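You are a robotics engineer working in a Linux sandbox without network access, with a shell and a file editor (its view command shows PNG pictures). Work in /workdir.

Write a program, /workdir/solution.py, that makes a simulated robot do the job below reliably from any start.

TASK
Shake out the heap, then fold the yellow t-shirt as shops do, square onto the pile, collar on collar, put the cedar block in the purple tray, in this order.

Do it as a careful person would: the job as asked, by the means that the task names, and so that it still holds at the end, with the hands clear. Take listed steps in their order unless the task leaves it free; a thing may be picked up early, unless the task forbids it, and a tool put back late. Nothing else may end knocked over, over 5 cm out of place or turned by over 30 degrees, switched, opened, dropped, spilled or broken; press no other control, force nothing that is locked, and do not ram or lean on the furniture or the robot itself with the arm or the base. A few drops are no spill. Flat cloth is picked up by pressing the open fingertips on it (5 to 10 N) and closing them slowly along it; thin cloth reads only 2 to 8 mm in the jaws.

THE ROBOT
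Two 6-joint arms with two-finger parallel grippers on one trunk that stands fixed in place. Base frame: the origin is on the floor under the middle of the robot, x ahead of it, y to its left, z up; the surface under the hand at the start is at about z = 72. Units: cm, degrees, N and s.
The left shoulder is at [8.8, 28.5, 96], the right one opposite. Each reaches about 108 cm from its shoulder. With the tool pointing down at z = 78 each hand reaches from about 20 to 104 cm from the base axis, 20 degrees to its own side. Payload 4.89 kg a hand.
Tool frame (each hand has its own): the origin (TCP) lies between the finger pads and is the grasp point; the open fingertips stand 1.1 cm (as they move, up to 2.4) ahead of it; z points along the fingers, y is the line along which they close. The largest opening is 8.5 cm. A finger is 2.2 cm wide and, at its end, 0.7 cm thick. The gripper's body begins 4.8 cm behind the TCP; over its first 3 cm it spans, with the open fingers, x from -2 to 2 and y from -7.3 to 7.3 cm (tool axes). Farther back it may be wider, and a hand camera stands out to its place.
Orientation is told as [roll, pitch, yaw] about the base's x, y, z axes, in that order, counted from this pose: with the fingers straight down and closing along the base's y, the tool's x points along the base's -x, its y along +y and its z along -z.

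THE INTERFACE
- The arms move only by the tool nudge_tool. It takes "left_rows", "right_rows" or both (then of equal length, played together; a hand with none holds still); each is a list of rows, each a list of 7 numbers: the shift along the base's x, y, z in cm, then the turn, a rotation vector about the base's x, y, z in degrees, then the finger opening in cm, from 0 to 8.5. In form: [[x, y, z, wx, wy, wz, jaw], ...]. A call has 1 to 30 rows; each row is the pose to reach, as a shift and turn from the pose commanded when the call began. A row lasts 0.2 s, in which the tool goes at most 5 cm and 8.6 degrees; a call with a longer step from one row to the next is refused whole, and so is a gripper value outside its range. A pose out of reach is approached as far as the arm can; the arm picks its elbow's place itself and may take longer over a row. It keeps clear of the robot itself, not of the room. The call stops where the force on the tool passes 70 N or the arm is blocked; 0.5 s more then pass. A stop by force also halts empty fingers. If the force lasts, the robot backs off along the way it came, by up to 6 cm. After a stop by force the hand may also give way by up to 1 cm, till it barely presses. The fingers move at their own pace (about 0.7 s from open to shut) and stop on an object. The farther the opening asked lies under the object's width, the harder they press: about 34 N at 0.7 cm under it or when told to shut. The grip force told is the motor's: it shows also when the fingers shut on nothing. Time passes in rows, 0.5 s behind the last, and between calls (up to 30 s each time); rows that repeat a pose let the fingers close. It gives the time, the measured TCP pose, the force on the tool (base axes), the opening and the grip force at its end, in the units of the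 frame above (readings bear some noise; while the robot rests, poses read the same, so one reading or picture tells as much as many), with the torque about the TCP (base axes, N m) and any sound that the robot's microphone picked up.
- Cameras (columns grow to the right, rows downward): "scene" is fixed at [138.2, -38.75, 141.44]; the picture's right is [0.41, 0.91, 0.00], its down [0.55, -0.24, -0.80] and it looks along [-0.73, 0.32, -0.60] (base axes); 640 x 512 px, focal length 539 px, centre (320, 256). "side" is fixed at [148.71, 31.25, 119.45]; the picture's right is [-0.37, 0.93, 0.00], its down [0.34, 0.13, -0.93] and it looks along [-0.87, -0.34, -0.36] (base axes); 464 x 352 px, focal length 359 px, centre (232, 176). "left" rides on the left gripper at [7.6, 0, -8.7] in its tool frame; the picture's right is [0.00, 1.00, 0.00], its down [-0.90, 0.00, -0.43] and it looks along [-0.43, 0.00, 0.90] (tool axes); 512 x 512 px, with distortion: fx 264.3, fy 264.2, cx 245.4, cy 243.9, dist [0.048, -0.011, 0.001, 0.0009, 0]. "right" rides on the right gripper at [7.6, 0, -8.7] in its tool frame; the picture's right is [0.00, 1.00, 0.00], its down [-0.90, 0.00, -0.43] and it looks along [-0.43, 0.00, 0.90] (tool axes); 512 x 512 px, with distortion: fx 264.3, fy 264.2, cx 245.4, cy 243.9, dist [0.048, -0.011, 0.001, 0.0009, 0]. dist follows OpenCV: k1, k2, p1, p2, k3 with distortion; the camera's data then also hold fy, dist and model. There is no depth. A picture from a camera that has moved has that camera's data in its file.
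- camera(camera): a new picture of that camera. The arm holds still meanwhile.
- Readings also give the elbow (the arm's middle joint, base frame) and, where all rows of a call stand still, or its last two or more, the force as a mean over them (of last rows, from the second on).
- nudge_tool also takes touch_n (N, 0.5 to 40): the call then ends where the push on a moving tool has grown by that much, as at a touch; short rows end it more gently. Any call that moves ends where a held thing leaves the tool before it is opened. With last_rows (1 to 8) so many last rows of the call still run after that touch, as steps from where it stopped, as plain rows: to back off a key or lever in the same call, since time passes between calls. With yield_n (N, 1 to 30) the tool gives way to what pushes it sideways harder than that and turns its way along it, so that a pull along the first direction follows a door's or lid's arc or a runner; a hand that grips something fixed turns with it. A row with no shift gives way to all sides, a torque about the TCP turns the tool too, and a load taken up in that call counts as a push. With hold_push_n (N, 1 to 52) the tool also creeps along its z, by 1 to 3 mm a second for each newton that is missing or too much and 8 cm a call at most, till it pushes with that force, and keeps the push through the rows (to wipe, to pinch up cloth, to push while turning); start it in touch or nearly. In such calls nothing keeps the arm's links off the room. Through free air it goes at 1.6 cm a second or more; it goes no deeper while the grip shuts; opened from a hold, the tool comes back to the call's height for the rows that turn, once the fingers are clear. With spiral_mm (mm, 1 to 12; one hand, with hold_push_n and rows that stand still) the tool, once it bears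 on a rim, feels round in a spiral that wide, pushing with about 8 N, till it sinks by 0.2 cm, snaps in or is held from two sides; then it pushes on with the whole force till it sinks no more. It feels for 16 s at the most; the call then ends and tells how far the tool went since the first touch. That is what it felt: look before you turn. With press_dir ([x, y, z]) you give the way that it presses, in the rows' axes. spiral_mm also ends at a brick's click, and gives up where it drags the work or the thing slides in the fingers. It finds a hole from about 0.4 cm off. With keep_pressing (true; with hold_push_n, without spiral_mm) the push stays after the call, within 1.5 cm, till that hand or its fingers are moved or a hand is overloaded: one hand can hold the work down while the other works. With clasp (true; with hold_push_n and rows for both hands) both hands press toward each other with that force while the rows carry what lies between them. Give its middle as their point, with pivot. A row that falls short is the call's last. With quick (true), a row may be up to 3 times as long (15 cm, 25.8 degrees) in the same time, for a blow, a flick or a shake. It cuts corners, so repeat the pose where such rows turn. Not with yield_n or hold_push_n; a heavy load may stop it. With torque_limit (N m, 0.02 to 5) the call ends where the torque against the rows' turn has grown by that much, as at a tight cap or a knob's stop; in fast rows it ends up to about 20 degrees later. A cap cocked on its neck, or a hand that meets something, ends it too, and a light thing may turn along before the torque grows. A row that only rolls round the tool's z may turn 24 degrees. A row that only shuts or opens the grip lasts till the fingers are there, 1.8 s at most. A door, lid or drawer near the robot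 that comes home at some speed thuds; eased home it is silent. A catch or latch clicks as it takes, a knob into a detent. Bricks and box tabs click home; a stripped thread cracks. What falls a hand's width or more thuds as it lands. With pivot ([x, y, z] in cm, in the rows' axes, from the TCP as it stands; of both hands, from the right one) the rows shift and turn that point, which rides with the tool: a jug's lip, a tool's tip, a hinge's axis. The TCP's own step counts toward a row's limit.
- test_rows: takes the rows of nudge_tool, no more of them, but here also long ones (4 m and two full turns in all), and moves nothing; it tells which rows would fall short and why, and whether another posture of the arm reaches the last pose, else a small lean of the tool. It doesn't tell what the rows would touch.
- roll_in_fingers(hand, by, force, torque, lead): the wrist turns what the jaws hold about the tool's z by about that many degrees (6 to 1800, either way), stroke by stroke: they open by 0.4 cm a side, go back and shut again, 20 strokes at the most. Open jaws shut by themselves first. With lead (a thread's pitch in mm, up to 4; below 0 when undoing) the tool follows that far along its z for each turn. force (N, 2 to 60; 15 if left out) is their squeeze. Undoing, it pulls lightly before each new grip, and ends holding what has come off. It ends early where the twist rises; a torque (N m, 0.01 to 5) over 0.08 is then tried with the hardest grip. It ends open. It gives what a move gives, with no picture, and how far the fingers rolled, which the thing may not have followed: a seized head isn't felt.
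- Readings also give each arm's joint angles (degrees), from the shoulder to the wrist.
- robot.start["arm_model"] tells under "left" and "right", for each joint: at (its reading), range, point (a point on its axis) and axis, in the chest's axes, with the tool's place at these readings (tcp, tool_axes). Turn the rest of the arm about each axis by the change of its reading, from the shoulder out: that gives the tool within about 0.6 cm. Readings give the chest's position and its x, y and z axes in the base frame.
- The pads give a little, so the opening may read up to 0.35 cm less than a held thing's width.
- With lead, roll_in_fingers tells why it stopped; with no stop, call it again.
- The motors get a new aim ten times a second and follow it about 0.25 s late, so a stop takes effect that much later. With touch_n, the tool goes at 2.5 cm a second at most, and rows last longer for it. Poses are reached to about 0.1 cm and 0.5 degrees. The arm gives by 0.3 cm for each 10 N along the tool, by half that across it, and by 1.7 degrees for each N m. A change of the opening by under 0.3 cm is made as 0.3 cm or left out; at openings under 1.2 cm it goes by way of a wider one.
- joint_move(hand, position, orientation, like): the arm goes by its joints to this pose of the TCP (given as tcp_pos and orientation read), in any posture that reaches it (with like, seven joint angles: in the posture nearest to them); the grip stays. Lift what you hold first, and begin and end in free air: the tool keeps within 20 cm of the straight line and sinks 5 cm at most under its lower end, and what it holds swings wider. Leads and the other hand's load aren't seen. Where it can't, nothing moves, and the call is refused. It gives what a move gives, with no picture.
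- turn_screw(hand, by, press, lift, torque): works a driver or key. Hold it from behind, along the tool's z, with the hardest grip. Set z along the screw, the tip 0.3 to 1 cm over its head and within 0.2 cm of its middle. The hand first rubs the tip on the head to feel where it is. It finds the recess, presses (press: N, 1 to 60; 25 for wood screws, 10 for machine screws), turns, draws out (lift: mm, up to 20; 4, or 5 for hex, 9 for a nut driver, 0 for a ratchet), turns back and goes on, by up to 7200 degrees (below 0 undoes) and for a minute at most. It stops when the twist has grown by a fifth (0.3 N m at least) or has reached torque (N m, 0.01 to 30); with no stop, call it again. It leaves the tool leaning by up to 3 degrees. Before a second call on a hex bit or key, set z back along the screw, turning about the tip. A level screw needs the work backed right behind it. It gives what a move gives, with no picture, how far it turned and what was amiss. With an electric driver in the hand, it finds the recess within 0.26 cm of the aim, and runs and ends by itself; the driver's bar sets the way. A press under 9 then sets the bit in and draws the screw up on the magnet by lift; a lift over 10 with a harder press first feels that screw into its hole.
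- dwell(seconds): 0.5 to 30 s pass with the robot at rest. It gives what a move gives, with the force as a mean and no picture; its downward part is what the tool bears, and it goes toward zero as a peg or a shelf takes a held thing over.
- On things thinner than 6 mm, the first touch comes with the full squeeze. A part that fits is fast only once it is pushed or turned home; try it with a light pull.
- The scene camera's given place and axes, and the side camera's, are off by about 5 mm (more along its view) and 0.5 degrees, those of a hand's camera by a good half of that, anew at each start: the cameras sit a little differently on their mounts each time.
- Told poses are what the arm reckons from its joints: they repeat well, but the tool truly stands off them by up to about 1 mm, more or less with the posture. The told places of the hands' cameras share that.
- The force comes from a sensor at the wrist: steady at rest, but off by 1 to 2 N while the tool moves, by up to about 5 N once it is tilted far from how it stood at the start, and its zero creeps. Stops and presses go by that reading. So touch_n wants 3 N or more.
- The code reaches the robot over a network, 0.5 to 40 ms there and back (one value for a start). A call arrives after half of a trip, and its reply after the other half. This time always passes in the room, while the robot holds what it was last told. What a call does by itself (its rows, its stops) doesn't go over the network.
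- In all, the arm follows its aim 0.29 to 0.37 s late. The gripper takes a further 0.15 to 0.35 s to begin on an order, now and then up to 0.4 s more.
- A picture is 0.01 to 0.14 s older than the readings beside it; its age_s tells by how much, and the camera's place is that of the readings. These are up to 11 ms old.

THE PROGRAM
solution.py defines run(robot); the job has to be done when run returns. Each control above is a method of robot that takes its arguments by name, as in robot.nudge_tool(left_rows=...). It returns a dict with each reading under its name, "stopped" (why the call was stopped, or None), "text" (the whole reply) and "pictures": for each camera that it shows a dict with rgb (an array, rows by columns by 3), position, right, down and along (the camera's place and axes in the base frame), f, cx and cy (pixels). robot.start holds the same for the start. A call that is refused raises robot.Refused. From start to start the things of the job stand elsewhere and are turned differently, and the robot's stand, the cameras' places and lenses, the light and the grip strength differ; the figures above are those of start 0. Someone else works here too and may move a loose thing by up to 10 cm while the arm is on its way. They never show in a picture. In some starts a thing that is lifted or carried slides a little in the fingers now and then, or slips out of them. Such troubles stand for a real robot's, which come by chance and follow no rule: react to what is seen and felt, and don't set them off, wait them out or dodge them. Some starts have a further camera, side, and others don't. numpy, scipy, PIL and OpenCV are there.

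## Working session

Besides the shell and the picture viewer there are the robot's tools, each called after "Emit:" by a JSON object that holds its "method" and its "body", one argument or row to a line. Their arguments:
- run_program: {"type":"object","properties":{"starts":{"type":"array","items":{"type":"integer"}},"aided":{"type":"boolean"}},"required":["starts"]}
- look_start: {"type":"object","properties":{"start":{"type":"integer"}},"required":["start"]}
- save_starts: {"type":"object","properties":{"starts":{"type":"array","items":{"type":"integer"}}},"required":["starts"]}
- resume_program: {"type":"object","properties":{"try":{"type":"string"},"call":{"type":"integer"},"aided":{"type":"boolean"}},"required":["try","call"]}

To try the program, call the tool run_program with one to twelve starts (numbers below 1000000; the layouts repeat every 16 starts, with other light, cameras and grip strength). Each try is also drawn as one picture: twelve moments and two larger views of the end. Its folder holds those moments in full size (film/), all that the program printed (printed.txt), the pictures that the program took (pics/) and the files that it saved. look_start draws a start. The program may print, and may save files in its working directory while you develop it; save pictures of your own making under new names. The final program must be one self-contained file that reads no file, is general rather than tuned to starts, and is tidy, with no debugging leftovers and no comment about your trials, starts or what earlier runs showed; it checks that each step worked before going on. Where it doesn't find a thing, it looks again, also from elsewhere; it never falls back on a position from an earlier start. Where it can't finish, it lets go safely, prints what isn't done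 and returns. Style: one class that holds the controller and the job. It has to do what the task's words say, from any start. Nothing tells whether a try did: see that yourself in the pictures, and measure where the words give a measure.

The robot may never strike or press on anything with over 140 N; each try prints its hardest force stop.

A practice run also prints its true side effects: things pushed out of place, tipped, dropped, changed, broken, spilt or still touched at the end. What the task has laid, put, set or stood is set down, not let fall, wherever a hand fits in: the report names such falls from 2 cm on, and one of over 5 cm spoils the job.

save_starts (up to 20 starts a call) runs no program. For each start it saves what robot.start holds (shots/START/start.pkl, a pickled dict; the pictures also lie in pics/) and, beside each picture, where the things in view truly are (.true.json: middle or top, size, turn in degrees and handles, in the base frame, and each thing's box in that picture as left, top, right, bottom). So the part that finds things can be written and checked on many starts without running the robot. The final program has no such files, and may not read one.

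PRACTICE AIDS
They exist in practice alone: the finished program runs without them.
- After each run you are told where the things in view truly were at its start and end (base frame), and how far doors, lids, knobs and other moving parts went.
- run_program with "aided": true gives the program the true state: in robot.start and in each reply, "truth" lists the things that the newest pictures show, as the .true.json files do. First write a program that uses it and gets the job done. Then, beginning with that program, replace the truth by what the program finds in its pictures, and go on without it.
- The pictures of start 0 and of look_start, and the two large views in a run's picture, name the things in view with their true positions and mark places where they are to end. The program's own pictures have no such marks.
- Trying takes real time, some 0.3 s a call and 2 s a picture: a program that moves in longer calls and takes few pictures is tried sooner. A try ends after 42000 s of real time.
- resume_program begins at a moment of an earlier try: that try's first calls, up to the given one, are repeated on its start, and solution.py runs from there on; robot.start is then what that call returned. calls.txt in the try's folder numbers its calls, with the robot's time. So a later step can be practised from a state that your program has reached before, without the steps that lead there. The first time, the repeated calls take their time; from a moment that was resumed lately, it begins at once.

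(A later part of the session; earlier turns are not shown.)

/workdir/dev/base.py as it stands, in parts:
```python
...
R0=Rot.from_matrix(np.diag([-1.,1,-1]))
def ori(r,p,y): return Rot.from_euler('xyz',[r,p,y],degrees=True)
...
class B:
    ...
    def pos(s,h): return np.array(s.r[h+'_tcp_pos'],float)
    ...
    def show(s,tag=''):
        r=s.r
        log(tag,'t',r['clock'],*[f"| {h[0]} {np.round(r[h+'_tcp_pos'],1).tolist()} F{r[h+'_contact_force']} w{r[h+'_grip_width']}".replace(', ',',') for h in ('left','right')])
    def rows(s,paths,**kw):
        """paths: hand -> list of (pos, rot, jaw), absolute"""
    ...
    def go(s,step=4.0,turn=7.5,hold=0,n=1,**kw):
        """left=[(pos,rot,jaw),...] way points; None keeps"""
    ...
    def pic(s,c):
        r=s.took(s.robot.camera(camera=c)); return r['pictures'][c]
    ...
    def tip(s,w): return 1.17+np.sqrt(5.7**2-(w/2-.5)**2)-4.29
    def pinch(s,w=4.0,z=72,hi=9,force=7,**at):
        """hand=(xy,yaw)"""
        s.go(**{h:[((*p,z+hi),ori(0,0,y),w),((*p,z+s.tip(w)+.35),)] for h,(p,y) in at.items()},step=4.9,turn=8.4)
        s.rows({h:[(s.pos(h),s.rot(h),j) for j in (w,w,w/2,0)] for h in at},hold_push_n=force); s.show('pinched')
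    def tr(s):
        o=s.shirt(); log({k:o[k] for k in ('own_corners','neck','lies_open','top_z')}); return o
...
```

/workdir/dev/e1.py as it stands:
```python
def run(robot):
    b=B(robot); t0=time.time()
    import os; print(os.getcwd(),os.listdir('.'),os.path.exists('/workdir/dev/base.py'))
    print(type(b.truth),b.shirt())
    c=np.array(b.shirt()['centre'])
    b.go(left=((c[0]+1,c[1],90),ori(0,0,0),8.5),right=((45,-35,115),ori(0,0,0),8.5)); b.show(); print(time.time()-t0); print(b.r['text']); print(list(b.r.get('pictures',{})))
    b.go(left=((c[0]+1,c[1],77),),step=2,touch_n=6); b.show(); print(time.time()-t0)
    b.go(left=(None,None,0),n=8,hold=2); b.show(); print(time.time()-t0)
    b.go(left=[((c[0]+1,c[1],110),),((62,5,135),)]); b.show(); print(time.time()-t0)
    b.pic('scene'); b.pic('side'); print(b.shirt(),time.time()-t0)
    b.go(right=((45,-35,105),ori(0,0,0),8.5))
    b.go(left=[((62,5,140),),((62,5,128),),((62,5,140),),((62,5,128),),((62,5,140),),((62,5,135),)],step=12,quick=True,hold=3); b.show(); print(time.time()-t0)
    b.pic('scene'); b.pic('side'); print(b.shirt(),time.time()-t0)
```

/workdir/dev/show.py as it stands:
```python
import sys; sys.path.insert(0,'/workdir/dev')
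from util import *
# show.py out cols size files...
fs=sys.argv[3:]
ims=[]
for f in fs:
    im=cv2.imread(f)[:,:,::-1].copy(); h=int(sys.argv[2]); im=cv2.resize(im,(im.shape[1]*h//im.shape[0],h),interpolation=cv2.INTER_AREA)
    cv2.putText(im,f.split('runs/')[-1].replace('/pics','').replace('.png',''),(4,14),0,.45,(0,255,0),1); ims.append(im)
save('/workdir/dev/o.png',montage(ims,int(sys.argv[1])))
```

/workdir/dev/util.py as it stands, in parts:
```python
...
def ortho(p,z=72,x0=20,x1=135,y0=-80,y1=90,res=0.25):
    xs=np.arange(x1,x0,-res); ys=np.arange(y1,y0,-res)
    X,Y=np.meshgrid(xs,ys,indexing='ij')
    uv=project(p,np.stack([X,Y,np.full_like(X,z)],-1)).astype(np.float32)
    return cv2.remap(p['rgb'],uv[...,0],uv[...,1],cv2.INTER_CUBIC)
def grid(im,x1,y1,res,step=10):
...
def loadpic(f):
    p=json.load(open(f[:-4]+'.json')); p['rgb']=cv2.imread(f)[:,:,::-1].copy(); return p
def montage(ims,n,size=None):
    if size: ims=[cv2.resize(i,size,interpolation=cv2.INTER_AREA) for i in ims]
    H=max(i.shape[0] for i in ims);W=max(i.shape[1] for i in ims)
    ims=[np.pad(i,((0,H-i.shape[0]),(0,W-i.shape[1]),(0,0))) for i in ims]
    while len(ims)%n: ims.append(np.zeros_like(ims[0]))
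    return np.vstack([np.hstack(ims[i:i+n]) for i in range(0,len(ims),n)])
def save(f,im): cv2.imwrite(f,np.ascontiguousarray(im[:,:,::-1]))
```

Emit:
{"method": "resume_program", "body": {
  "try": "004_start0",
  "call": 11,
  "aided": true
}}

```text
start 0: the program ran to its end; ended at 47 s after 19 calls; force stops 0; side effects: none; picture: runs/005_start0/film.png
truly, at the start (base frame, cm): yellow t-shirt middle [60.6, 37.8, 75.2], its own corners (two of the hem, then the upper outer ends) [[57.6, 45.2, 72.1], [60.7, 38.6, 72.1], [52.8, 30.0, 72.1], [66.1, 45.5, 72.1]], the middle of its top edge [61.1, 29.1, 72.5], 20% lying open; cedar block middle [82.2, 29.1, 73.1], turned 70.0 degrees; purple tray top [84.3, -40.0, 72.6], turned 90.0 degrees; folded red t-shirt middle [67.2, -40.5, 75.7], turned 91.0 degrees; folded blue t-shirt middle [67.7, -39.9, 73.6], turned 89.0 degrees
truly, at the end (base frame, cm): yellow t-shirt middle [66.0, 0.2, 72.5], its own corners (two of the hem, then the upper outer ends) [[88.4, 16.8, 72.9], [88.4, -14.7, 73.1], [58.9, -15.8, 72.6], [58.3, 19.1, 73.1]], the middle of its top edge [46.1, -0.6, 72.2], 91% lying open; cedar block middle [82.2, 29.1, 73.1], turned 70.0 degrees; purple tray top [84.3, -40.0, 72.6], turned 90.0 degrees
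```

```bash
cd /workdir; r=$(ls -d runs/* | tail -1); echo $r; cat $r/log.txt; cat $r/calls.txt | tail -n +12| xargs -d'\n' printf '%s; '; python3 dev/show.py 3 480 $(ls $r/pics/*.png | tail -4 | grep -v zzz | sed 3d)
```

```text
runs/005_start0
[  285] {'left': ((62, 10, 76), [0.0, 0.0, 0.0]), 'right': ((62, -10, 76), [0.0, 0.0, 0.0])} every row is in reach
[  285] ['stopped', 'text', 'every row is in reach', 'truth', 'pictures']
[  285] {'left': ((62, 8, 76), [0.0, 0.0, 0.0]), 'right': ((62, -8, 76), [0.0, 0.0, 0.0])} every row is in reach
[  286] {'left': ((62, 6, 76), [0.0, 0.0, 0.0]), 'right': ((62, -6, 76), [0.0, 0.0, 0.0])} every row is in reach
[  286] {'left': ((62, 8, 76), [0.0, 0.0, -90.0]), 'right': ((62, -8, 76), [0.0, 0.0, 90.0])} every row is in reach
[  286] {'left': ((62, 4, 76), [-20.0, 0.0, 0.0]), 'right': ((62, -4, 76), [20.0, 0.0, 0.0])} every row is in reach
[  286] {'left': ((75, 10, 76), [0.0, 0.0, 0.0]), 'right': ((57, 10, 76), [0.0, 0.0, 0.0])} every row is in reach
[  286] {'left': ((88, 15, 76), [0.0, 0.0, 0.0]), 'right': ((48, 15, 76), [0.0, 0.0, 0.0])} every row is in reach
[  286] {'left': ((100, 20, 76), [0.0, 0.0, 0.0])} left hand would fall short: row 1 (row 1: joint 3 at its end (1 is at the shoulder); short by 4.5 cm and 0.0 degrees; no clear posture reaches the last pose from here; it does with the tool turned by [0.0, -30.0, 0.0] degrees about the base axes)
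[  286] {'left': ((100, 20, 76), [0.0, -20.0, 0.0])} every row is in reach
[  286] {'left': ((30, 20, 76), [0.0, 0.0, 0.0])} every row is in reach
[  353] pinched t 35.2 | l [66.3,14.0,74.6] F[1.3,-0.7,6.8] w0.4 | r [62.2,-13.5,74.6] F[0.0,1.6,6.7] w0.29
[  378] lifted t 38.0 | l [54.9,14.4,121.6] F[0.4,-0.7,-0.7] w0.4 | r [54.9,-13.6,121.6] F[0.2,0.3,-0.7] w0.24
[  379] {'own_corners': [[56.9, 16.3, 120.2], [56.1, -14.9, 120.6], [57.4, -15.8, 88.2], [55.6, 17.7, 89.0]], 'neck': [51.5, 0.0, 80.4], 'lies_open': 0.17, 'top_z': 121.1}
[  420] laid t 43.1 | l [86.0,14.3,75.3] F[-0.1,-0.7,0.8] w0.4 | r [86.0,-13.5,75.2] F[0.1,0.8,0.6] w0.29
[  431] off t 47.4 | l [50.2,40.0,104.9] F[-0.5,-0.1,-0.4] w4.0 | r [64.2,-0.1,111.9] F[0.3,-0.9,-0.3] w8.52
[  432] {'own_corners': [[88.4, 16.8, 72.9], [88.4, -14.7, 73.1], [58.9, -15.8, 72.6], [58.3, 19.1, 73.1]], 'neck': [46.1, -0.6, 72.2], 'lies_open': 0.91, 'top_z': 75.5}
12 24.9 s test_rows; 13 24.9 s test_rows; 14 24.9 s test_rows; 15 25.0 s test_rows; 16 25.0 s test_rows; 17 25.0 s test_rows; 18 25.1 s test_rows; 19 25.1 s test_rows; 20 25.1 s test_rows; 21 25.2 s test_rows; 22 28.0 s nudge_tool; 23 35.2 s nudge_tool; 24 38.0 s nudge_tool; 25 38.1 s camera; 26 38.1 s camera; 27 43.1 s nudge_tool; 28 47.4 s nudge_tool; 29 47.4 s camera; 30 47.5 s camera; 
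```

View /workdir/dev/o.png

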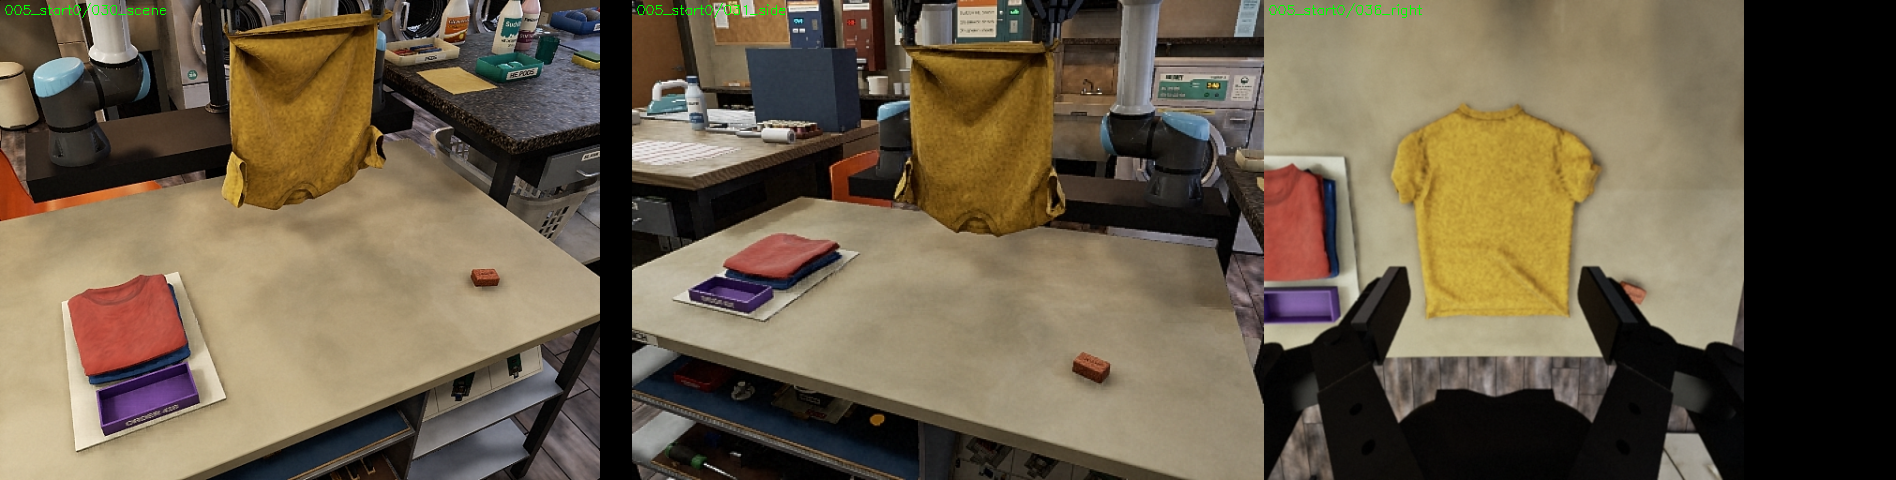

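```bash
cd /workdir/dev; python3 - <<'E'
from util import *
a=ortho(loadpic('../runs/005_start0/pics/036_right.png'),72.4,38,94,-28,28,.07)
b=ortho(loadpic('../runs/005_start0/pics/035_scene.png'),72.4,38,94,-28,28,.07)
save('o.png',montage([grid(a,94,28,.07,5),grid(b,94,28,.07,5)],2))
E
```

```text
(no output)
```

View /workdir/dev/o.png

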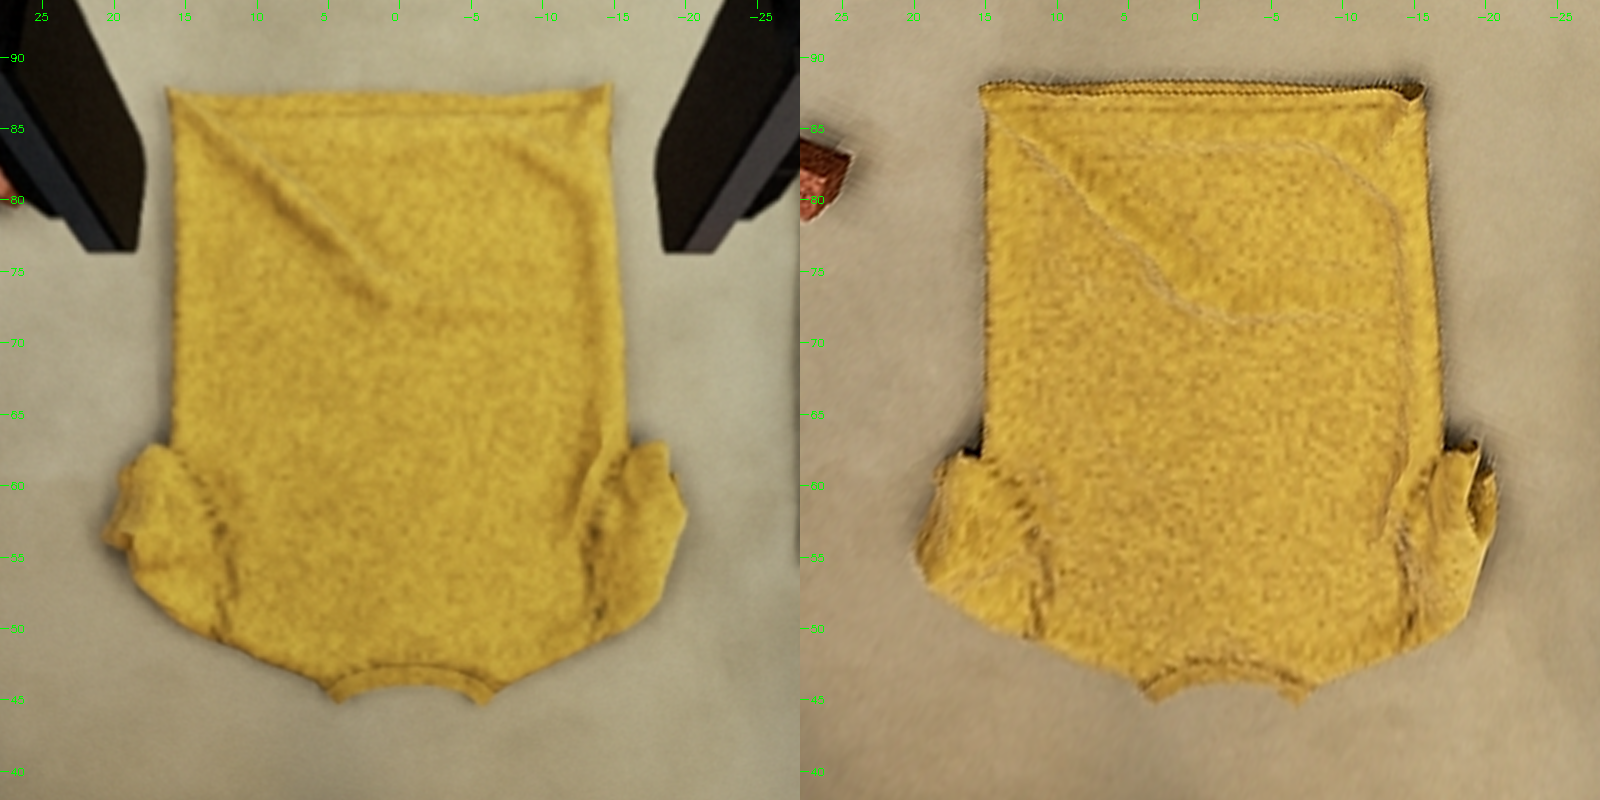

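```bash
cd /workdir; python3 - <<'E'
s=open('dev/base.py').read()
a=s.index("    def pinch("); b=s.index("    def tr(s)")
s=s[:a]+'''    def pinch(s,w=4.0,z=72,hi=9,**at):
        """hand=(xy,yaw[,thick])"""
        at={h:(np.array(a[0],float),a[1],a[2] if len(a)>2 else 0) for h,a in at.items()}
        s.go(**{h:[((*p,z+hi),ori(0,0,y),w),((*p,z+t+s.tip(w)+.6),),((*p,z+t+s.tip(w)-.05),)] for h,(p,y,t) in at.items()},step=4.9,turn=8.4); s.show('down')
        paths={}
        for h,(p,y,t) in at.items():
            R=ori(0,0,y); e=R.apply([1,0,0]); paths[h]=[]
            for i,j in enumerate(list(np.linspace(w,0,6)[1:])+[0,0,0]):
                paths[h].append((np.array((*p,z+t+s.tip(max(j,1))-.0))+e*.15*((i+1)%2),R,j))
        s.rows(paths); s.show('pinched')
'''+s[b:]
open('dev/base.py','w').write(s)
E
cat > dev/e5.py <<'E'
def arc(p,q,h,z0,z1,R0=None,R1=None,n=8):
    out=[]
    for i in range(1,n+1):
        a=np.pi*i/n; f=(1-np.cos(a))/2
        R=None if R0 is None else Rot.from_rotvec((R1*R0.inv()).as_rotvec()*i/n)*R0
        out.append(((*(np.array(p)+f*(np.array(q)-p)),z0+f*(z1-z0)+h*np.sin(a)),R))
    return out
def run(robot):
    b=B(robot); D=ori(0,0,0)
    for sg,far,near,ch,cs in ((1,'left','right',.65,-.4),(-1,'right','left',.65,-.4)):
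        p=(85.5,ch+sg*14.5); q=(54,cs+sg*16.5)
        b.go(**{far:((80,sg*20,92),D,4),near:((52,-sg*5,92),D,4)},step=4.9)
        b.pinch(**{far:(p,0),near:(q,0,.15)})
        p2=(85.5,ch+sg*(18-14.5)); q2=(54,cs+sg*(18-16.5))
        T=ori(sg*-30,0,0)
        b.go(**{far:arc(p,p2,4,74.7,75.2,D,T),near:arc(q,q2,6,74.7,75.6,D,T)},step=3); b.show('folded')
        b.pic('side')
        P,Q=b.pos(far),b.pos(near)
        b.go(**{far:[(P+(0,-sg*.3,.3),None,3),(P+(0,-sg*.6,.6),None,3),(P+(0,-sg*1,8),)],near:[(Q+(0,-sg*.3,.3),None,3),(Q+(0,-sg*.6,.6),None,3),(Q+(0,-sg*1,8),)]},n=2)
        b.go(**{far:((55,sg*40,100),D),near:((64,0,105),ori(0,15,0),8.5)},step=4.9); b.show('off')
        b.pic(near); b.pic('side'); b.tr()
E
cat dev/base.py dev/e5.py > solution.py
```

```text
(no output)
```

Emit:
{"method": "resume_program", "body": {
  "try": "005_start0",
  "call": 30,
  "aided": true
}}

```text
start 0: the program ran to its end; ended at 80 s after 18 calls; force stops 0; side effects: none; picture: runs/006_start0/film.png
truly, at the start (base frame, cm): yellow t-shirt middle [60.6, 37.8, 75.2], its own corners (two of the hem, then the upper outer ends) [[57.6, 45.2, 72.1], [60.7, 38.6, 72.1], [52.8, 30.0, 72.1], [66.1, 45.5, 72.1]], the middle of its top edge [61.1, 29.1, 72.5], 20% lying open; cedar block middle [82.2, 29.1, 73.1], turned 70.0 degrees; purple tray top [84.3, -40.0, 72.6], turned 90.0 degrees; folded red t-shirt middle [67.2, -40.5, 75.7], turned 91.0 degrees; folded blue t-shirt middle [67.7, -39.9, 73.6], turned 89.0 degrees
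truly, at the end (base frame, cm): yellow t-shirt middle [66.2, -1.7, 73.1], its own corners (two of the hem, then the upper outer ends) [[88.0, -1.0, 74.0], [89.0, -8.2, 73.2], [58.8, -3.6, 75.3], [58.3, 0.3, 73.9]], the middle of its top edge [46.3, -2.4, 72.2], 45% lying open; cedar block middle [82.2, 29.1, 73.1], turned 70.0 degrees; purple tray top [84.3, -40.0, 72.6], turned 90.0 degrees; folded red t-shirt middle [67.2, -40.5, 75.7], turned 91.0 degrees; folded blue t-shirt middle [67.7, -39.9, 73.6], turned 89.0 degrees; order board middle [71.5, -40.0, 73.5], turned 90.0 degrees
```

```bash
cd /workdir; r=$(ls -d runs/* | tail -1); echo $r; cat $r/log.txt; python3 dev/show.py 3 450 $(ls $r/pics/*.png | tail -6)
```

```text
runs/006_start0
[  141] down t 53.6 | l [85.5,15.2,74.4] F[-0.4,0.5,3.6] w4.0 | r [54.0,16.0,74.6] F[0.0,0.1,0.1] w4.0
[  161] pinched t 55.8 | l [85.6,15.1,74.6] F[1.3,-0.3,4.1] w0.36 | r [54.0,16.1,74.7] F[0.1,-0.4,1.6] w0.36
[  182] folded t 58.1 | l [85.5,4.3,75.1] F[1.4,0.8,1.6] w0.36 | r [54.0,1.0,75.6] F[1.0,-0.3,-0.2] w0.36
[  203] off t 63.7 | l [55.0,40.0,100.0] F[0.2,0.2,0.2] w2.95 | r [64.0,-0.0,104.9] F[0.4,-1.2,-0.7] w8.47
[  204] {'own_corners': [[88.2, 1.0, 74.4], [89.3, -12.8, 73.2], [59.5, -15.6, 72.6], [58.3, 1.5, 74.1]], 'neck': [46.4, 0.0, 72.2], 'lies_open': 0.64, 'top_z': 75.5}
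[  219] down t 70.1 | l [54.0,-16.9,74.5] F[0.3,0.7,2.3] w3.89 | r [85.5,-14.0,74.4] F[-0.2,0.0,2.4] w4.08
[  240] pinched t 72.3 | l [54.1,-16.9,74.7] F[0.5,1.4,2.3] w0.32 | r [85.5,-13.8,74.6] F[0.0,-0.5,0.5] w0.0
[  271] folded t 75.4 | l [53.9,-2.0,75.6] F[-0.6,0.2,0.8] w0.32 | r [85.4,-2.9,75.2] F[-0.8,-0.6,0.1] w0.0
[  295] off t 80.3 | l [64.0,-0.1,104.9] F[-0.4,-0.1,0.2] w8.52 | r [55.0,-40.1,99.9] F[0.2,-0.1,0.5] w3.0
[  296] {'own_corners': [[88.0, -1.0, 74.0], [89.0, -8.2, 73.2], [58.8, -3.6, 75.3], [58.3, 0.3, 73.9]], 'neck': [46.3, -2.4, 72.2], 'lies_open': 0.45, 'top_z': 77.1}
```

View /workdir/dev/o.png

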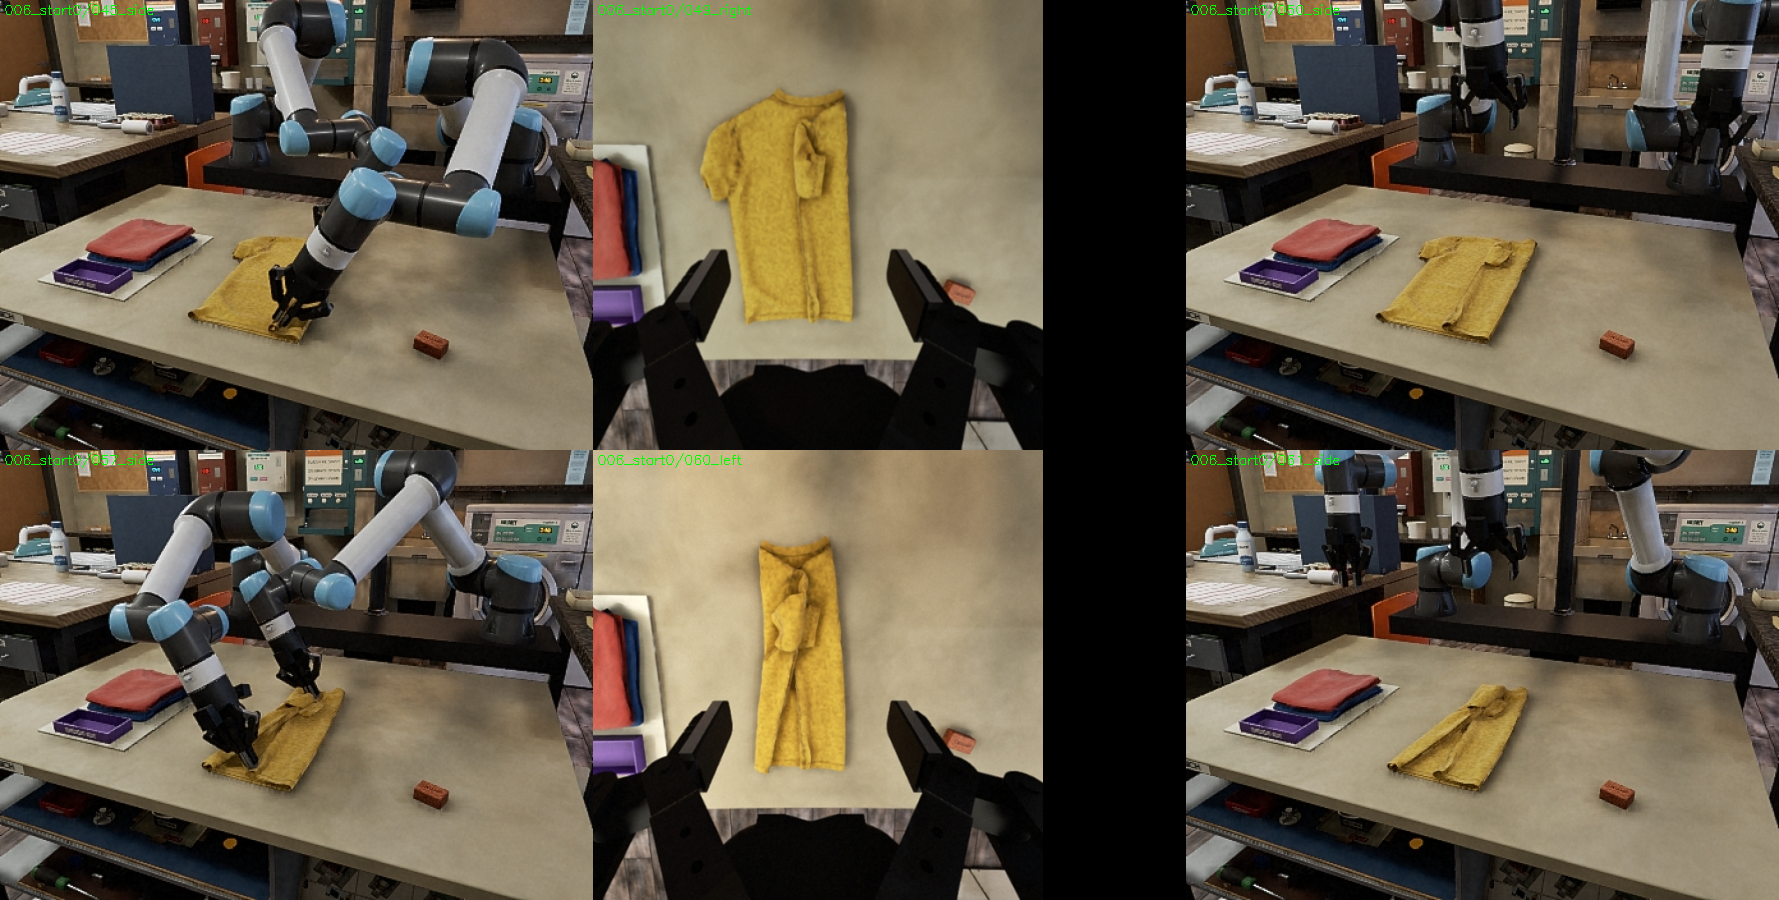

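```bash
cd /workdir; cat > dev/core.py <<'E'
import time
import cv2
import numpy as np
from scipy import ndimage
from scipy.spatial.transform import Rotation

HANDS = ("left", "right")
SIDE = {"left": 1.0, "right": -1.0}
OTHER = {"left": "right", "right": "left"}
TABLE = 72.0
UP = np.array([0.0, 0.0, 1.0])
TOOL_DOWN = np.diag([-1.0, 1.0, -1.0])
CELL = 0.2
MAP_X = np.arange(10.0, 135.0, CELL)
MAP_Y = np.arange(-90.0, 100.0, CELL)
T0 = time.time()


def log(*a):
    with open('log.txt', 'a') as f:
        print(f'[{time.time()-T0:5.0f}]', *[np.round(x, 1).tolist() if isinstance(x, np.ndarray) else round(float(x), 2) if isinstance(x, (float, np.floating)) else x for x in a], file=f)


def unit(v):
    v = np.asarray(v, float)
    return v / (np.linalg.norm(v) + 1e-9)


def across(v):
    return np.array([-v[1], v[0]])


def heading(v):
    return float(np.degrees(np.arctan2(v[1], v[0])))


def wrap(angle, period=360.0):
    return (angle + period / 2) % period - period / 2


def at(xy, height):
    """The point that high over the table."""
    return np.array([xy[0], xy[1], TABLE + height])


def attitude(yaw=0.0, lean=(0.0, 0.0)):
    """Fingers down, turned by yaw; then the wrist leans along the level vector lean (degrees)."""
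    return Rotation.from_rotvec([-lean[1], lean[0], 0.0], degrees=True) * Rotation.from_euler("z", yaw, degrees=True)


def finger_length(jaw):
    """How far the fingertips stand ahead of the TCP."""
    return np.sqrt(5.7 ** 2 - (max(jaw, 1.0) / 2 - 0.5) ** 2) - 3.2


class Pose:
    """A hand's pose, told by the point between its fingertips."""

    def __init__(self, tip, rot, jaw):
        self.tip, self.rot, self.jaw = np.asarray(tip, float), rot, float(jaw)

    @classmethod
    def from_tcp(cls, tcp, rot, jaw):
        return cls(np.asarray(tcp, float) - rot.apply(UP) * finger_length(jaw), rot, jaw)

    @property
    def tcp(self):
        return self.tip + self.rot.apply(UP) * finger_length(self.jaw)

    def but(self, tip=None, rot=None, jaw=None, shift=(0.0, 0.0, 0.0)):
        return Pose((self.tip if tip is None else np.asarray(tip, float)) + shift,
                    self.rot if rot is None else rot, self.jaw if jaw is None else jaw)

    def toward(self, other, f):
        turn = Rotation.from_rotvec(f * (other.rot * self.rot.inv()).as_rotvec())
        return Pose(self.tip + f * (other.tip - self.tip), turn * self.rot, self.jaw + f * (other.jaw - self.jaw))


class Core:
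    def __init__(self, robot):
        self.robot = robot
        self.state = robot.start
        self.aim = {}
        for hand in HANDS:
            jaw = 0.0 if self.state[hand + "_gripper_force"] > 5 else min(self.state[hand + "_grip_width"], 8.5)
            self.aim[hand] = self.measured(hand, jaw)

    def measured(self, hand, jaw):
        rot = Rotation.from_euler("xyz", self.state[hand + "_orientation"], degrees=True)
        return Pose.from_tcp(self.state[hand + "_tcp_pos"], rot, jaw)

    def force(self, hand):
        return np.array(self.state[hand + "_contact_force"], float)

    def width(self, hand):
        return self.state[hand + "_grip_width"]

    def show(self, tag):
        log(tag, 't', self.state['clock'], *[x for h in HANDS for x in ('|', self.measured(h, self.aim[h].jaw).tip, 'F', self.force(h), 'w', self.width(h))])

    def play(self, paths, **options):
        """Plays one pose a row. Tells whether the hands got to the end."""
        count = max(len(path) for path in paths.values())
        for first in range(0, count, 30):
            rows, ends = {}, {}
            for hand, path in paths.items():
                part = (path + [path[-1]] * (count - len(path)))[first:first + 30]
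                origin = self.aim[hand]
                rows[hand + "_rows"] = [
                    [*map(float, p.tcp - origin.tcp), *map(float, (p.rot * origin.rot.inv()).as_rotvec(degrees=True)), p.jaw]
                    for p in part]
                ends[hand] = part[-1]
            self.state = self.robot.nudge_tool(**rows, **options)
            odd = [l for l in self.state['text'].split('\n') if not l.startswith(('clock', 'left_', 'right_', 'chest', 'left joints', 'right joints'))]
            if odd: log('    !', ' / '.join(odd)[:200])
            arrived = not self.state["stopped"]
            for hand, end in ends.items():
                now = self.measured(hand, end.jaw)
                if np.linalg.norm(now.tcp - end.tcp) > 1.5 or (now.rot * end.rot.inv()).magnitude() > 0.08:
                    arrived = False
            for hand, end in ends.items():
                self.aim[hand] = end if arrived else self.measured(hand, end.jaw)
            if not arrived:
                return False
        return True

    def rows(self, ways, step=4.8, turn=8.3, least=1):
        """Cuts the hands' ways (lists of poses, passed together) into rows."""
        now = {hand: self.aim[hand] for hand in ways}
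        ways = {hand: way if isinstance(way, list) else [way] for hand, way in ways.items()}
        paths = {hand: [] for hand in ways}
        for k in range(max(len(way) for way in ways.values())):
            goal = {hand: way[min(k, len(way) - 1)] for hand, way in ways.items()}
            count = least
            for hand in ways:
                angle = (goal[hand].rot * now[hand].rot.inv()).magnitude()
                length = np.linalg.norm(goal[hand].tcp - now[hand].tcp) + 0.5 * angle
                count = max(count, int(np.ceil(max(length / step, np.degrees(angle) / turn))))
            for hand in ways:
                paths[hand] += [now[hand].toward(goal[hand], (i + 1) / count) for i in range(count)]
            now = goal
        return paths

    def move(self, ways, step=4.8, turn=8.3, least=1, **options):
        return self.play(self.rows(ways, step, turn, least), **options)

    def picture(self, camera):
        return self.robot.camera(camera=camera)["pictures"][camera]

    @staticmethod
    def project(picture, points):
        rays = points - picture["position"]
        depth = np.maximum(rays @ picture["along"], 1e-3)
        x, y = np.clip(rays @ picture["right"] / depth, -1.5, 1.5), np.clip(rays @ picture["down"] / depth, -1.5, 1.5)
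        k1, k2, p1, p2, k3 = picture.get("dist", np.zeros(5))
        r2 = x * x + y * y
        gain = 1 + r2 * (k1 + r2 * (k2 + r2 * k3))
        x, y = x * gain + 2 * p1 * x * y + p2 * (r2 + 2 * x * x), y * gain + p1 * (r2 + 2 * y * y) + 2 * p2 * x * y
        return x * picture["f"] + picture["cx"], y * picture.get("fy", picture["f"]) + picture["cy"]

    def top_view(self, picture, height):
        x, y = np.meshgrid(MAP_X, MAP_Y, indexing="ij")
        u, v = self.project(picture, np.stack([x, y, np.full_like(x, TABLE + height)], -1))
        return cv2.remap(picture["rgb"], u.astype(np.float32), v.astype(np.float32), cv2.INTER_LINEAR).astype(np.float32)

    def outline(self, picture, height=0.4):
        rgb = self.top_view(picture, height)
        r, g, b = rgb[..., 0] + 1, rgb[..., 1], rgb[..., 2]
        mask = (b / r < 0.48) & (g / r > 0.62) & (r > 60)
        labels, n = ndimage.label(ndimage.binary_opening(mask, iterations=2))
        mask = ndimage.binary_fill_holes(labels == 1 + np.argmax(np.bincount(labels.ravel())[1:]))
        i, j = np.nonzero(mask)
        return np.stack([MAP_X[i], MAP_Y[j]], 1)

    def pinch(self, grips, jaw=4.0, hover=7.0, press=7.0, still=1.0):
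        """grips: hand -> (spot of the inner finger, outward direction, thickness, yaw)"""
        down = {}
        for hand, (spot, out, thick, yaw) in grips.items():
            down[hand] = Pose(at(spot + out * jaw / 2, thick - 0.2), attitude(yaw, out * np.degrees(thick * 0.7 / jaw)), jaw)
        self.move({h: [p.but(shift=UP * hover), p.but(shift=UP * 0.9), p, p] for h, p in down.items()}); self.show('down')
        paths = {}
        for hand, pose in down.items():
            out = np.append(grips[hand][1], 0.0)
            pose = pose.but(shift=UP * np.clip((self.force(hand)[2] - press) / 33.0, -0.3, 0.5))
            wiggle = np.append(across(out), 0.0) * 0.15
            paths[hand] = [pose.but(shift=wiggle)]
            for i, opening in enumerate(np.append(np.linspace(jaw, 0, 6)[1:], [0, 0, 0])):
                closed = jaw - np.append([jaw, jaw], np.append(np.linspace(jaw, 0, 6)[1:], [0, 0, 0]))[i + 1]
                paths[hand].append(pose.but(jaw=opening, shift=-out * still * min(closed, jaw - 0.5) / 2 + wiggle * (i % 2)))
        self.play(paths); self.show('pinched')

    def turn_over(self, goals, arc, end_height, lean=35.0, n=8):
        ways = {}
        for hand, (goal, inward) in goals.items():
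            start = self.aim[hand]
            end = Pose(at(goal, end_height[hand]), attitude(0, inward * lean) * start.rot, 0.0)
            ways[hand] = []
            for i in range(1, n + 1):
                a = np.pi * i / n
                f = (1 - np.cos(a)) / 2
                ways[hand].append(Pose(start.tip + f * (end.tip - start.tip) + UP * arc[hand] * np.sin(a), start.toward(end, i / n).rot, 0.0))
        self.move(ways, step=3.0); self.show('folded')

    def release(self, hands, jaw=2.5):
        ways = {}
        for hand in hands:
            p = self.aim[hand]; back = p.rot.apply(UP)
            ways[hand] = [p.but(jaw=jaw, shift=UP * 0.2), p.but(jaw=jaw, shift=UP * 0.4), p.but(jaw=jaw, shift=UP * 0.6), p.but(jaw=jaw, shift=UP * 0.8), p.but(jaw=jaw, shift=UP * .8 + back * 2), p.but(jaw=jaw, shift=UP * 3 + back * 6)]
        self.move(ways)
E
cat > dev/e6.py <<'E'
def edge(P,x,sg,half=1.0):
    q=P[np.abs(P[:,0]-x)<half,1]; return sg*np.percentile(sg*q,99.5)
def run(robot):
    b=Core(robot); D=attitude(); Y=np.array([0,1.]); X=np.array([1.,0])
    P=b.outline(b.picture('right'))
    def look(hand):
        b.move({hand:Pose((63,SIDE[hand]*3,108),attitude(0,(12,0)),8.5),OTHER[hand]:Pose((55,-SIDE[hand]*32,95),D,4)})
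        P=b.outline(b.picture(hand)); b.picture('side')
        log('x',P[:,0].min(),P[:,0].max(),'edges',np.array([[edge(P,x,1),edge(P,x,-1)] for x in np.linspace(P[:,0].min()+4,P[:,0].max()-2,6)]))
        return P
    for sg,far,near in ((1,'left','right'),(-1,'right','left')):
        xh=P[:,0].max()-2.6; xs=54.0
        eh=edge(P,xh,sg); es=edge(P,xs,sg); ea=edge(P,66,sg); ea=ea+(ea-eh)*(66-xs)/(xh-66)
        fh=eh-sg*6.0; fs=ea-sg*6.2
        gh=eh-sg*2.4; gs=ea-sg*0.5
        log('edges',eh,es,ea)
        b.move({far:Pose((80,sg*20,86),D,4),near:Pose((54,sg*0,88),D,4)})
        b.pinch({far:(np.array([xh,gh]),sg*Y,.2,0),near:(np.array([xs,gs]),sg*Y,.3,0)})
        b.turn_over({far:((xh,2*fh-gh+sg*1.2),-sg*Y),near:((xs,2*fs-gs+sg*1.2),-sg*Y)},{far:2.2,near:3.5},{far:1.0,near:1.2})
        b.picture('side')
        b.release(HANDS)
        P=look(near)
    x0,x1=P[:,0].min(),P[:,0].max()
    yc=(edge(P,x0+6,1)+edge(P,x0+6,-1))/2; yh=(edge(P,x1-3,1)+edge(P,x1-3,-1))/2
    g=x0+5.5; f=x0+23
    b.move({h:Pose((g,yc+SIDE[h]*12,86),attitude(SIDE[h]*-90),4) for h in HANDS})
    b.pinch({h:(np.array([g,yc+SIDE[h]*7]),-X,.4,SIDE[h]*-90) for h in HANDS})
    b.picture('side')
    b.turn_over({h:((2*f-g-2,yh+SIDE[h]*7),X) for h in HANDS},{h:11 for h in HANDS},{h:1.6 for h in HANDS},n=12)
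    b.picture('side')
    b.release(HANDS)
    P=look('right')
E
cat dev/core.py dev/e6.py > solution.py
```

```text
(no output)
```

Emit:
{"method": "resume_program", "body": {
  "try": "005_start0",
  "call": 30
}}

```text
start 0: the program ran to its end; ended at 96 s after 29 calls; force stops 0; side effects: none; picture: runs/007_start0/film.png
truly, at the start (base frame, cm): yellow t-shirt middle [60.6, 37.8, 75.2], its own corners (two of the hem, then the upper outer ends) [[57.6, 45.2, 72.1], [60.7, 38.6, 72.1], [52.8, 30.0, 72.1], [66.1, 45.5, 72.1]], the middle of its top edge [61.1, 29.1, 72.5], 20% lying open; cedar block middle [82.2, 29.1, 73.1], turned 70.0 degrees; purple tray top [84.3, -40.0, 72.6], turned 90.0 degrees; folded red t-shirt middle [67.2, -40.5, 75.7], turned 91.0 degrees; folded blue t-shirt middle [67.7, -39.9, 73.6], turned 89.0 degrees
truly, at the end (base frame, cm): yellow t-shirt middle [76.6, 0.2, 73.4], its own corners (two of the hem, then the upper outer ends) [[88.1, 6.8, 74.0], [88.0, -4.6, 74.0], [76.6, -7.4, 73.5], [75.7, 5.0, 73.5]], the middle of its top edge [77.7, -0.6, 75.9], 32% lying open; cedar block middle [82.2, 29.1, 73.1], turned 70.0 degrees; purple tray top [84.3, -40.0, 72.6], turned 90.0 degrees
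```

```bash
cd /workdir; r=$(ls -d runs/* | tail -1); echo $r; cat $r/log.txt; python3 dev/show.py 4 380 $(ls $r/pics/*.png | tail -10)
```

```text
runs/007_start0
[    1] edges 15.8 18.72 15.81
[   10] down t 53.3 | [85.3, 15.4, 72.1] F [-0.3, 0.3, 2.1] w 4.0 | [53.9, 17.4, 72.2] F [-0.1, -0.3, 0.3] w 4.0
[   36] pinched t 55.7 | [85.1, 13.6, 72.1] F [1.4, 0.9, 4.7] w 0.29 | [53.7, 15.7, 72.1] F [1.1, -0.3, 2.2] w 0.36
[   63]     ! left hand out of reach, approached as far as the arm can: row 8 (row 8: joint 3 at its end (1 is at the shoulder); short by 0.5 cm and 2.0 degrees)
[   63] folded t 58.1 | [85.1, 7.6, 73.4] F [-0.2, -0.3, -0.2] w 0.29 | [53.9, 5.2, 73.3] F [-0.3, -0.7, 0.1] w 0.36
[   76]     ! left hand out of reach, approached as far as the arm can: row 5 (row 5: joint 3 at its end (1 is at the shoulder); short by 1.1 cm and 0.0 degrees)
[   85] x 44.8 88.2 edges [[10.0, -14.2], [10.0, -19.1], [10.2, -17.5], [10.4, -15.2], [10.4, -14.6], [10.8, -14.6]]
[   85] edges -14.6 -18.4 -16.21
[  105] down t 69.9 | [54.1, -17.7, 72.2] F [-0.2, -0.2, 3.6] w 3.89 | [85.7, -14.3, 72.1] F [0.3, 0.2, 1.6] w 4.0
[  136] pinched t 72.3 | [54.2, -16.0, 72.2] F [-0.3, -1.2, 5.1] w 0.29 | [85.8, -12.5, 72.0] F [-0.6, -1.3, 4.1] w 0.36
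[  195]     ! right hand out of reach, approached as far as the arm can: row 7 (row 7: joint 3 at its end (1 is at the shoulder); short by 0.5 cm and 2.0 degrees)
[  195] folded t 75.2 | [54.0, -5.9, 74.4] F [1.2, 1.2, 1.3] w 0.29 | [85.6, -6.8, 74.0] F [0.6, 0.1, -0.2] w 0.32
[  213]     ! right hand out of reach, approached as far as the arm can: row 5 (row 5: joint 3 at its end (1 is at the shoulder); short by 1.1 cm and 0.0 degrees)
[  220] x 45.0 88.8 edges [[9.6, -10.2], [9.8, -10.2], [10.2, -10.4], [10.6, -10.6], [10.6, -10.0], [10.8, -9.4]]
[  230] down t 84.5 | [48.5, 6.6, 72.3] F [0.0, 0.8, 1.5] w 4.0 | [48.5, -7.4, 72.3] F [-0.3, 0.0, 1.9] w 4.04
[  261] pinched t 86.9 | [50.3, 6.4, 72.2] F [-1.1, 0.8, 5.0] w 0.48 | [50.3, -7.5, 72.3] F [0.0, 1.6, 6.2] w 0.6
[  317]     ! left hand out of reach, approached as far as the arm can: row 18 (row 18: joint 3 at its end (1 is at the shoulder); short by 0.4 cm and 0.0 degrees) / right hand out of reach, approached as far as th
[  317] folded t 91.3 | [79.6, 7.7, 80.3] F [-0.4, -0.5, -0.5] w 0.43 | [79.3, -6.4, 80.4] F [0.6, -0.3, -1.6] w 0.48
[  334]     ! left hand out of reach, approached as far as the arm can: row 5 (row 5: joint 3 at its end (1 is at the shoulder); short by 1.8 cm and 0.0 degrees) / right hand out of reach, approached as far as the 
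[  344] x 66.2 88.8 edges [[10.4, -10.8], [10.4, -10.8], [10.4, -10.6], [10.6, -10.2], [10.6, -9.6], [10.6, -9.6]]
```

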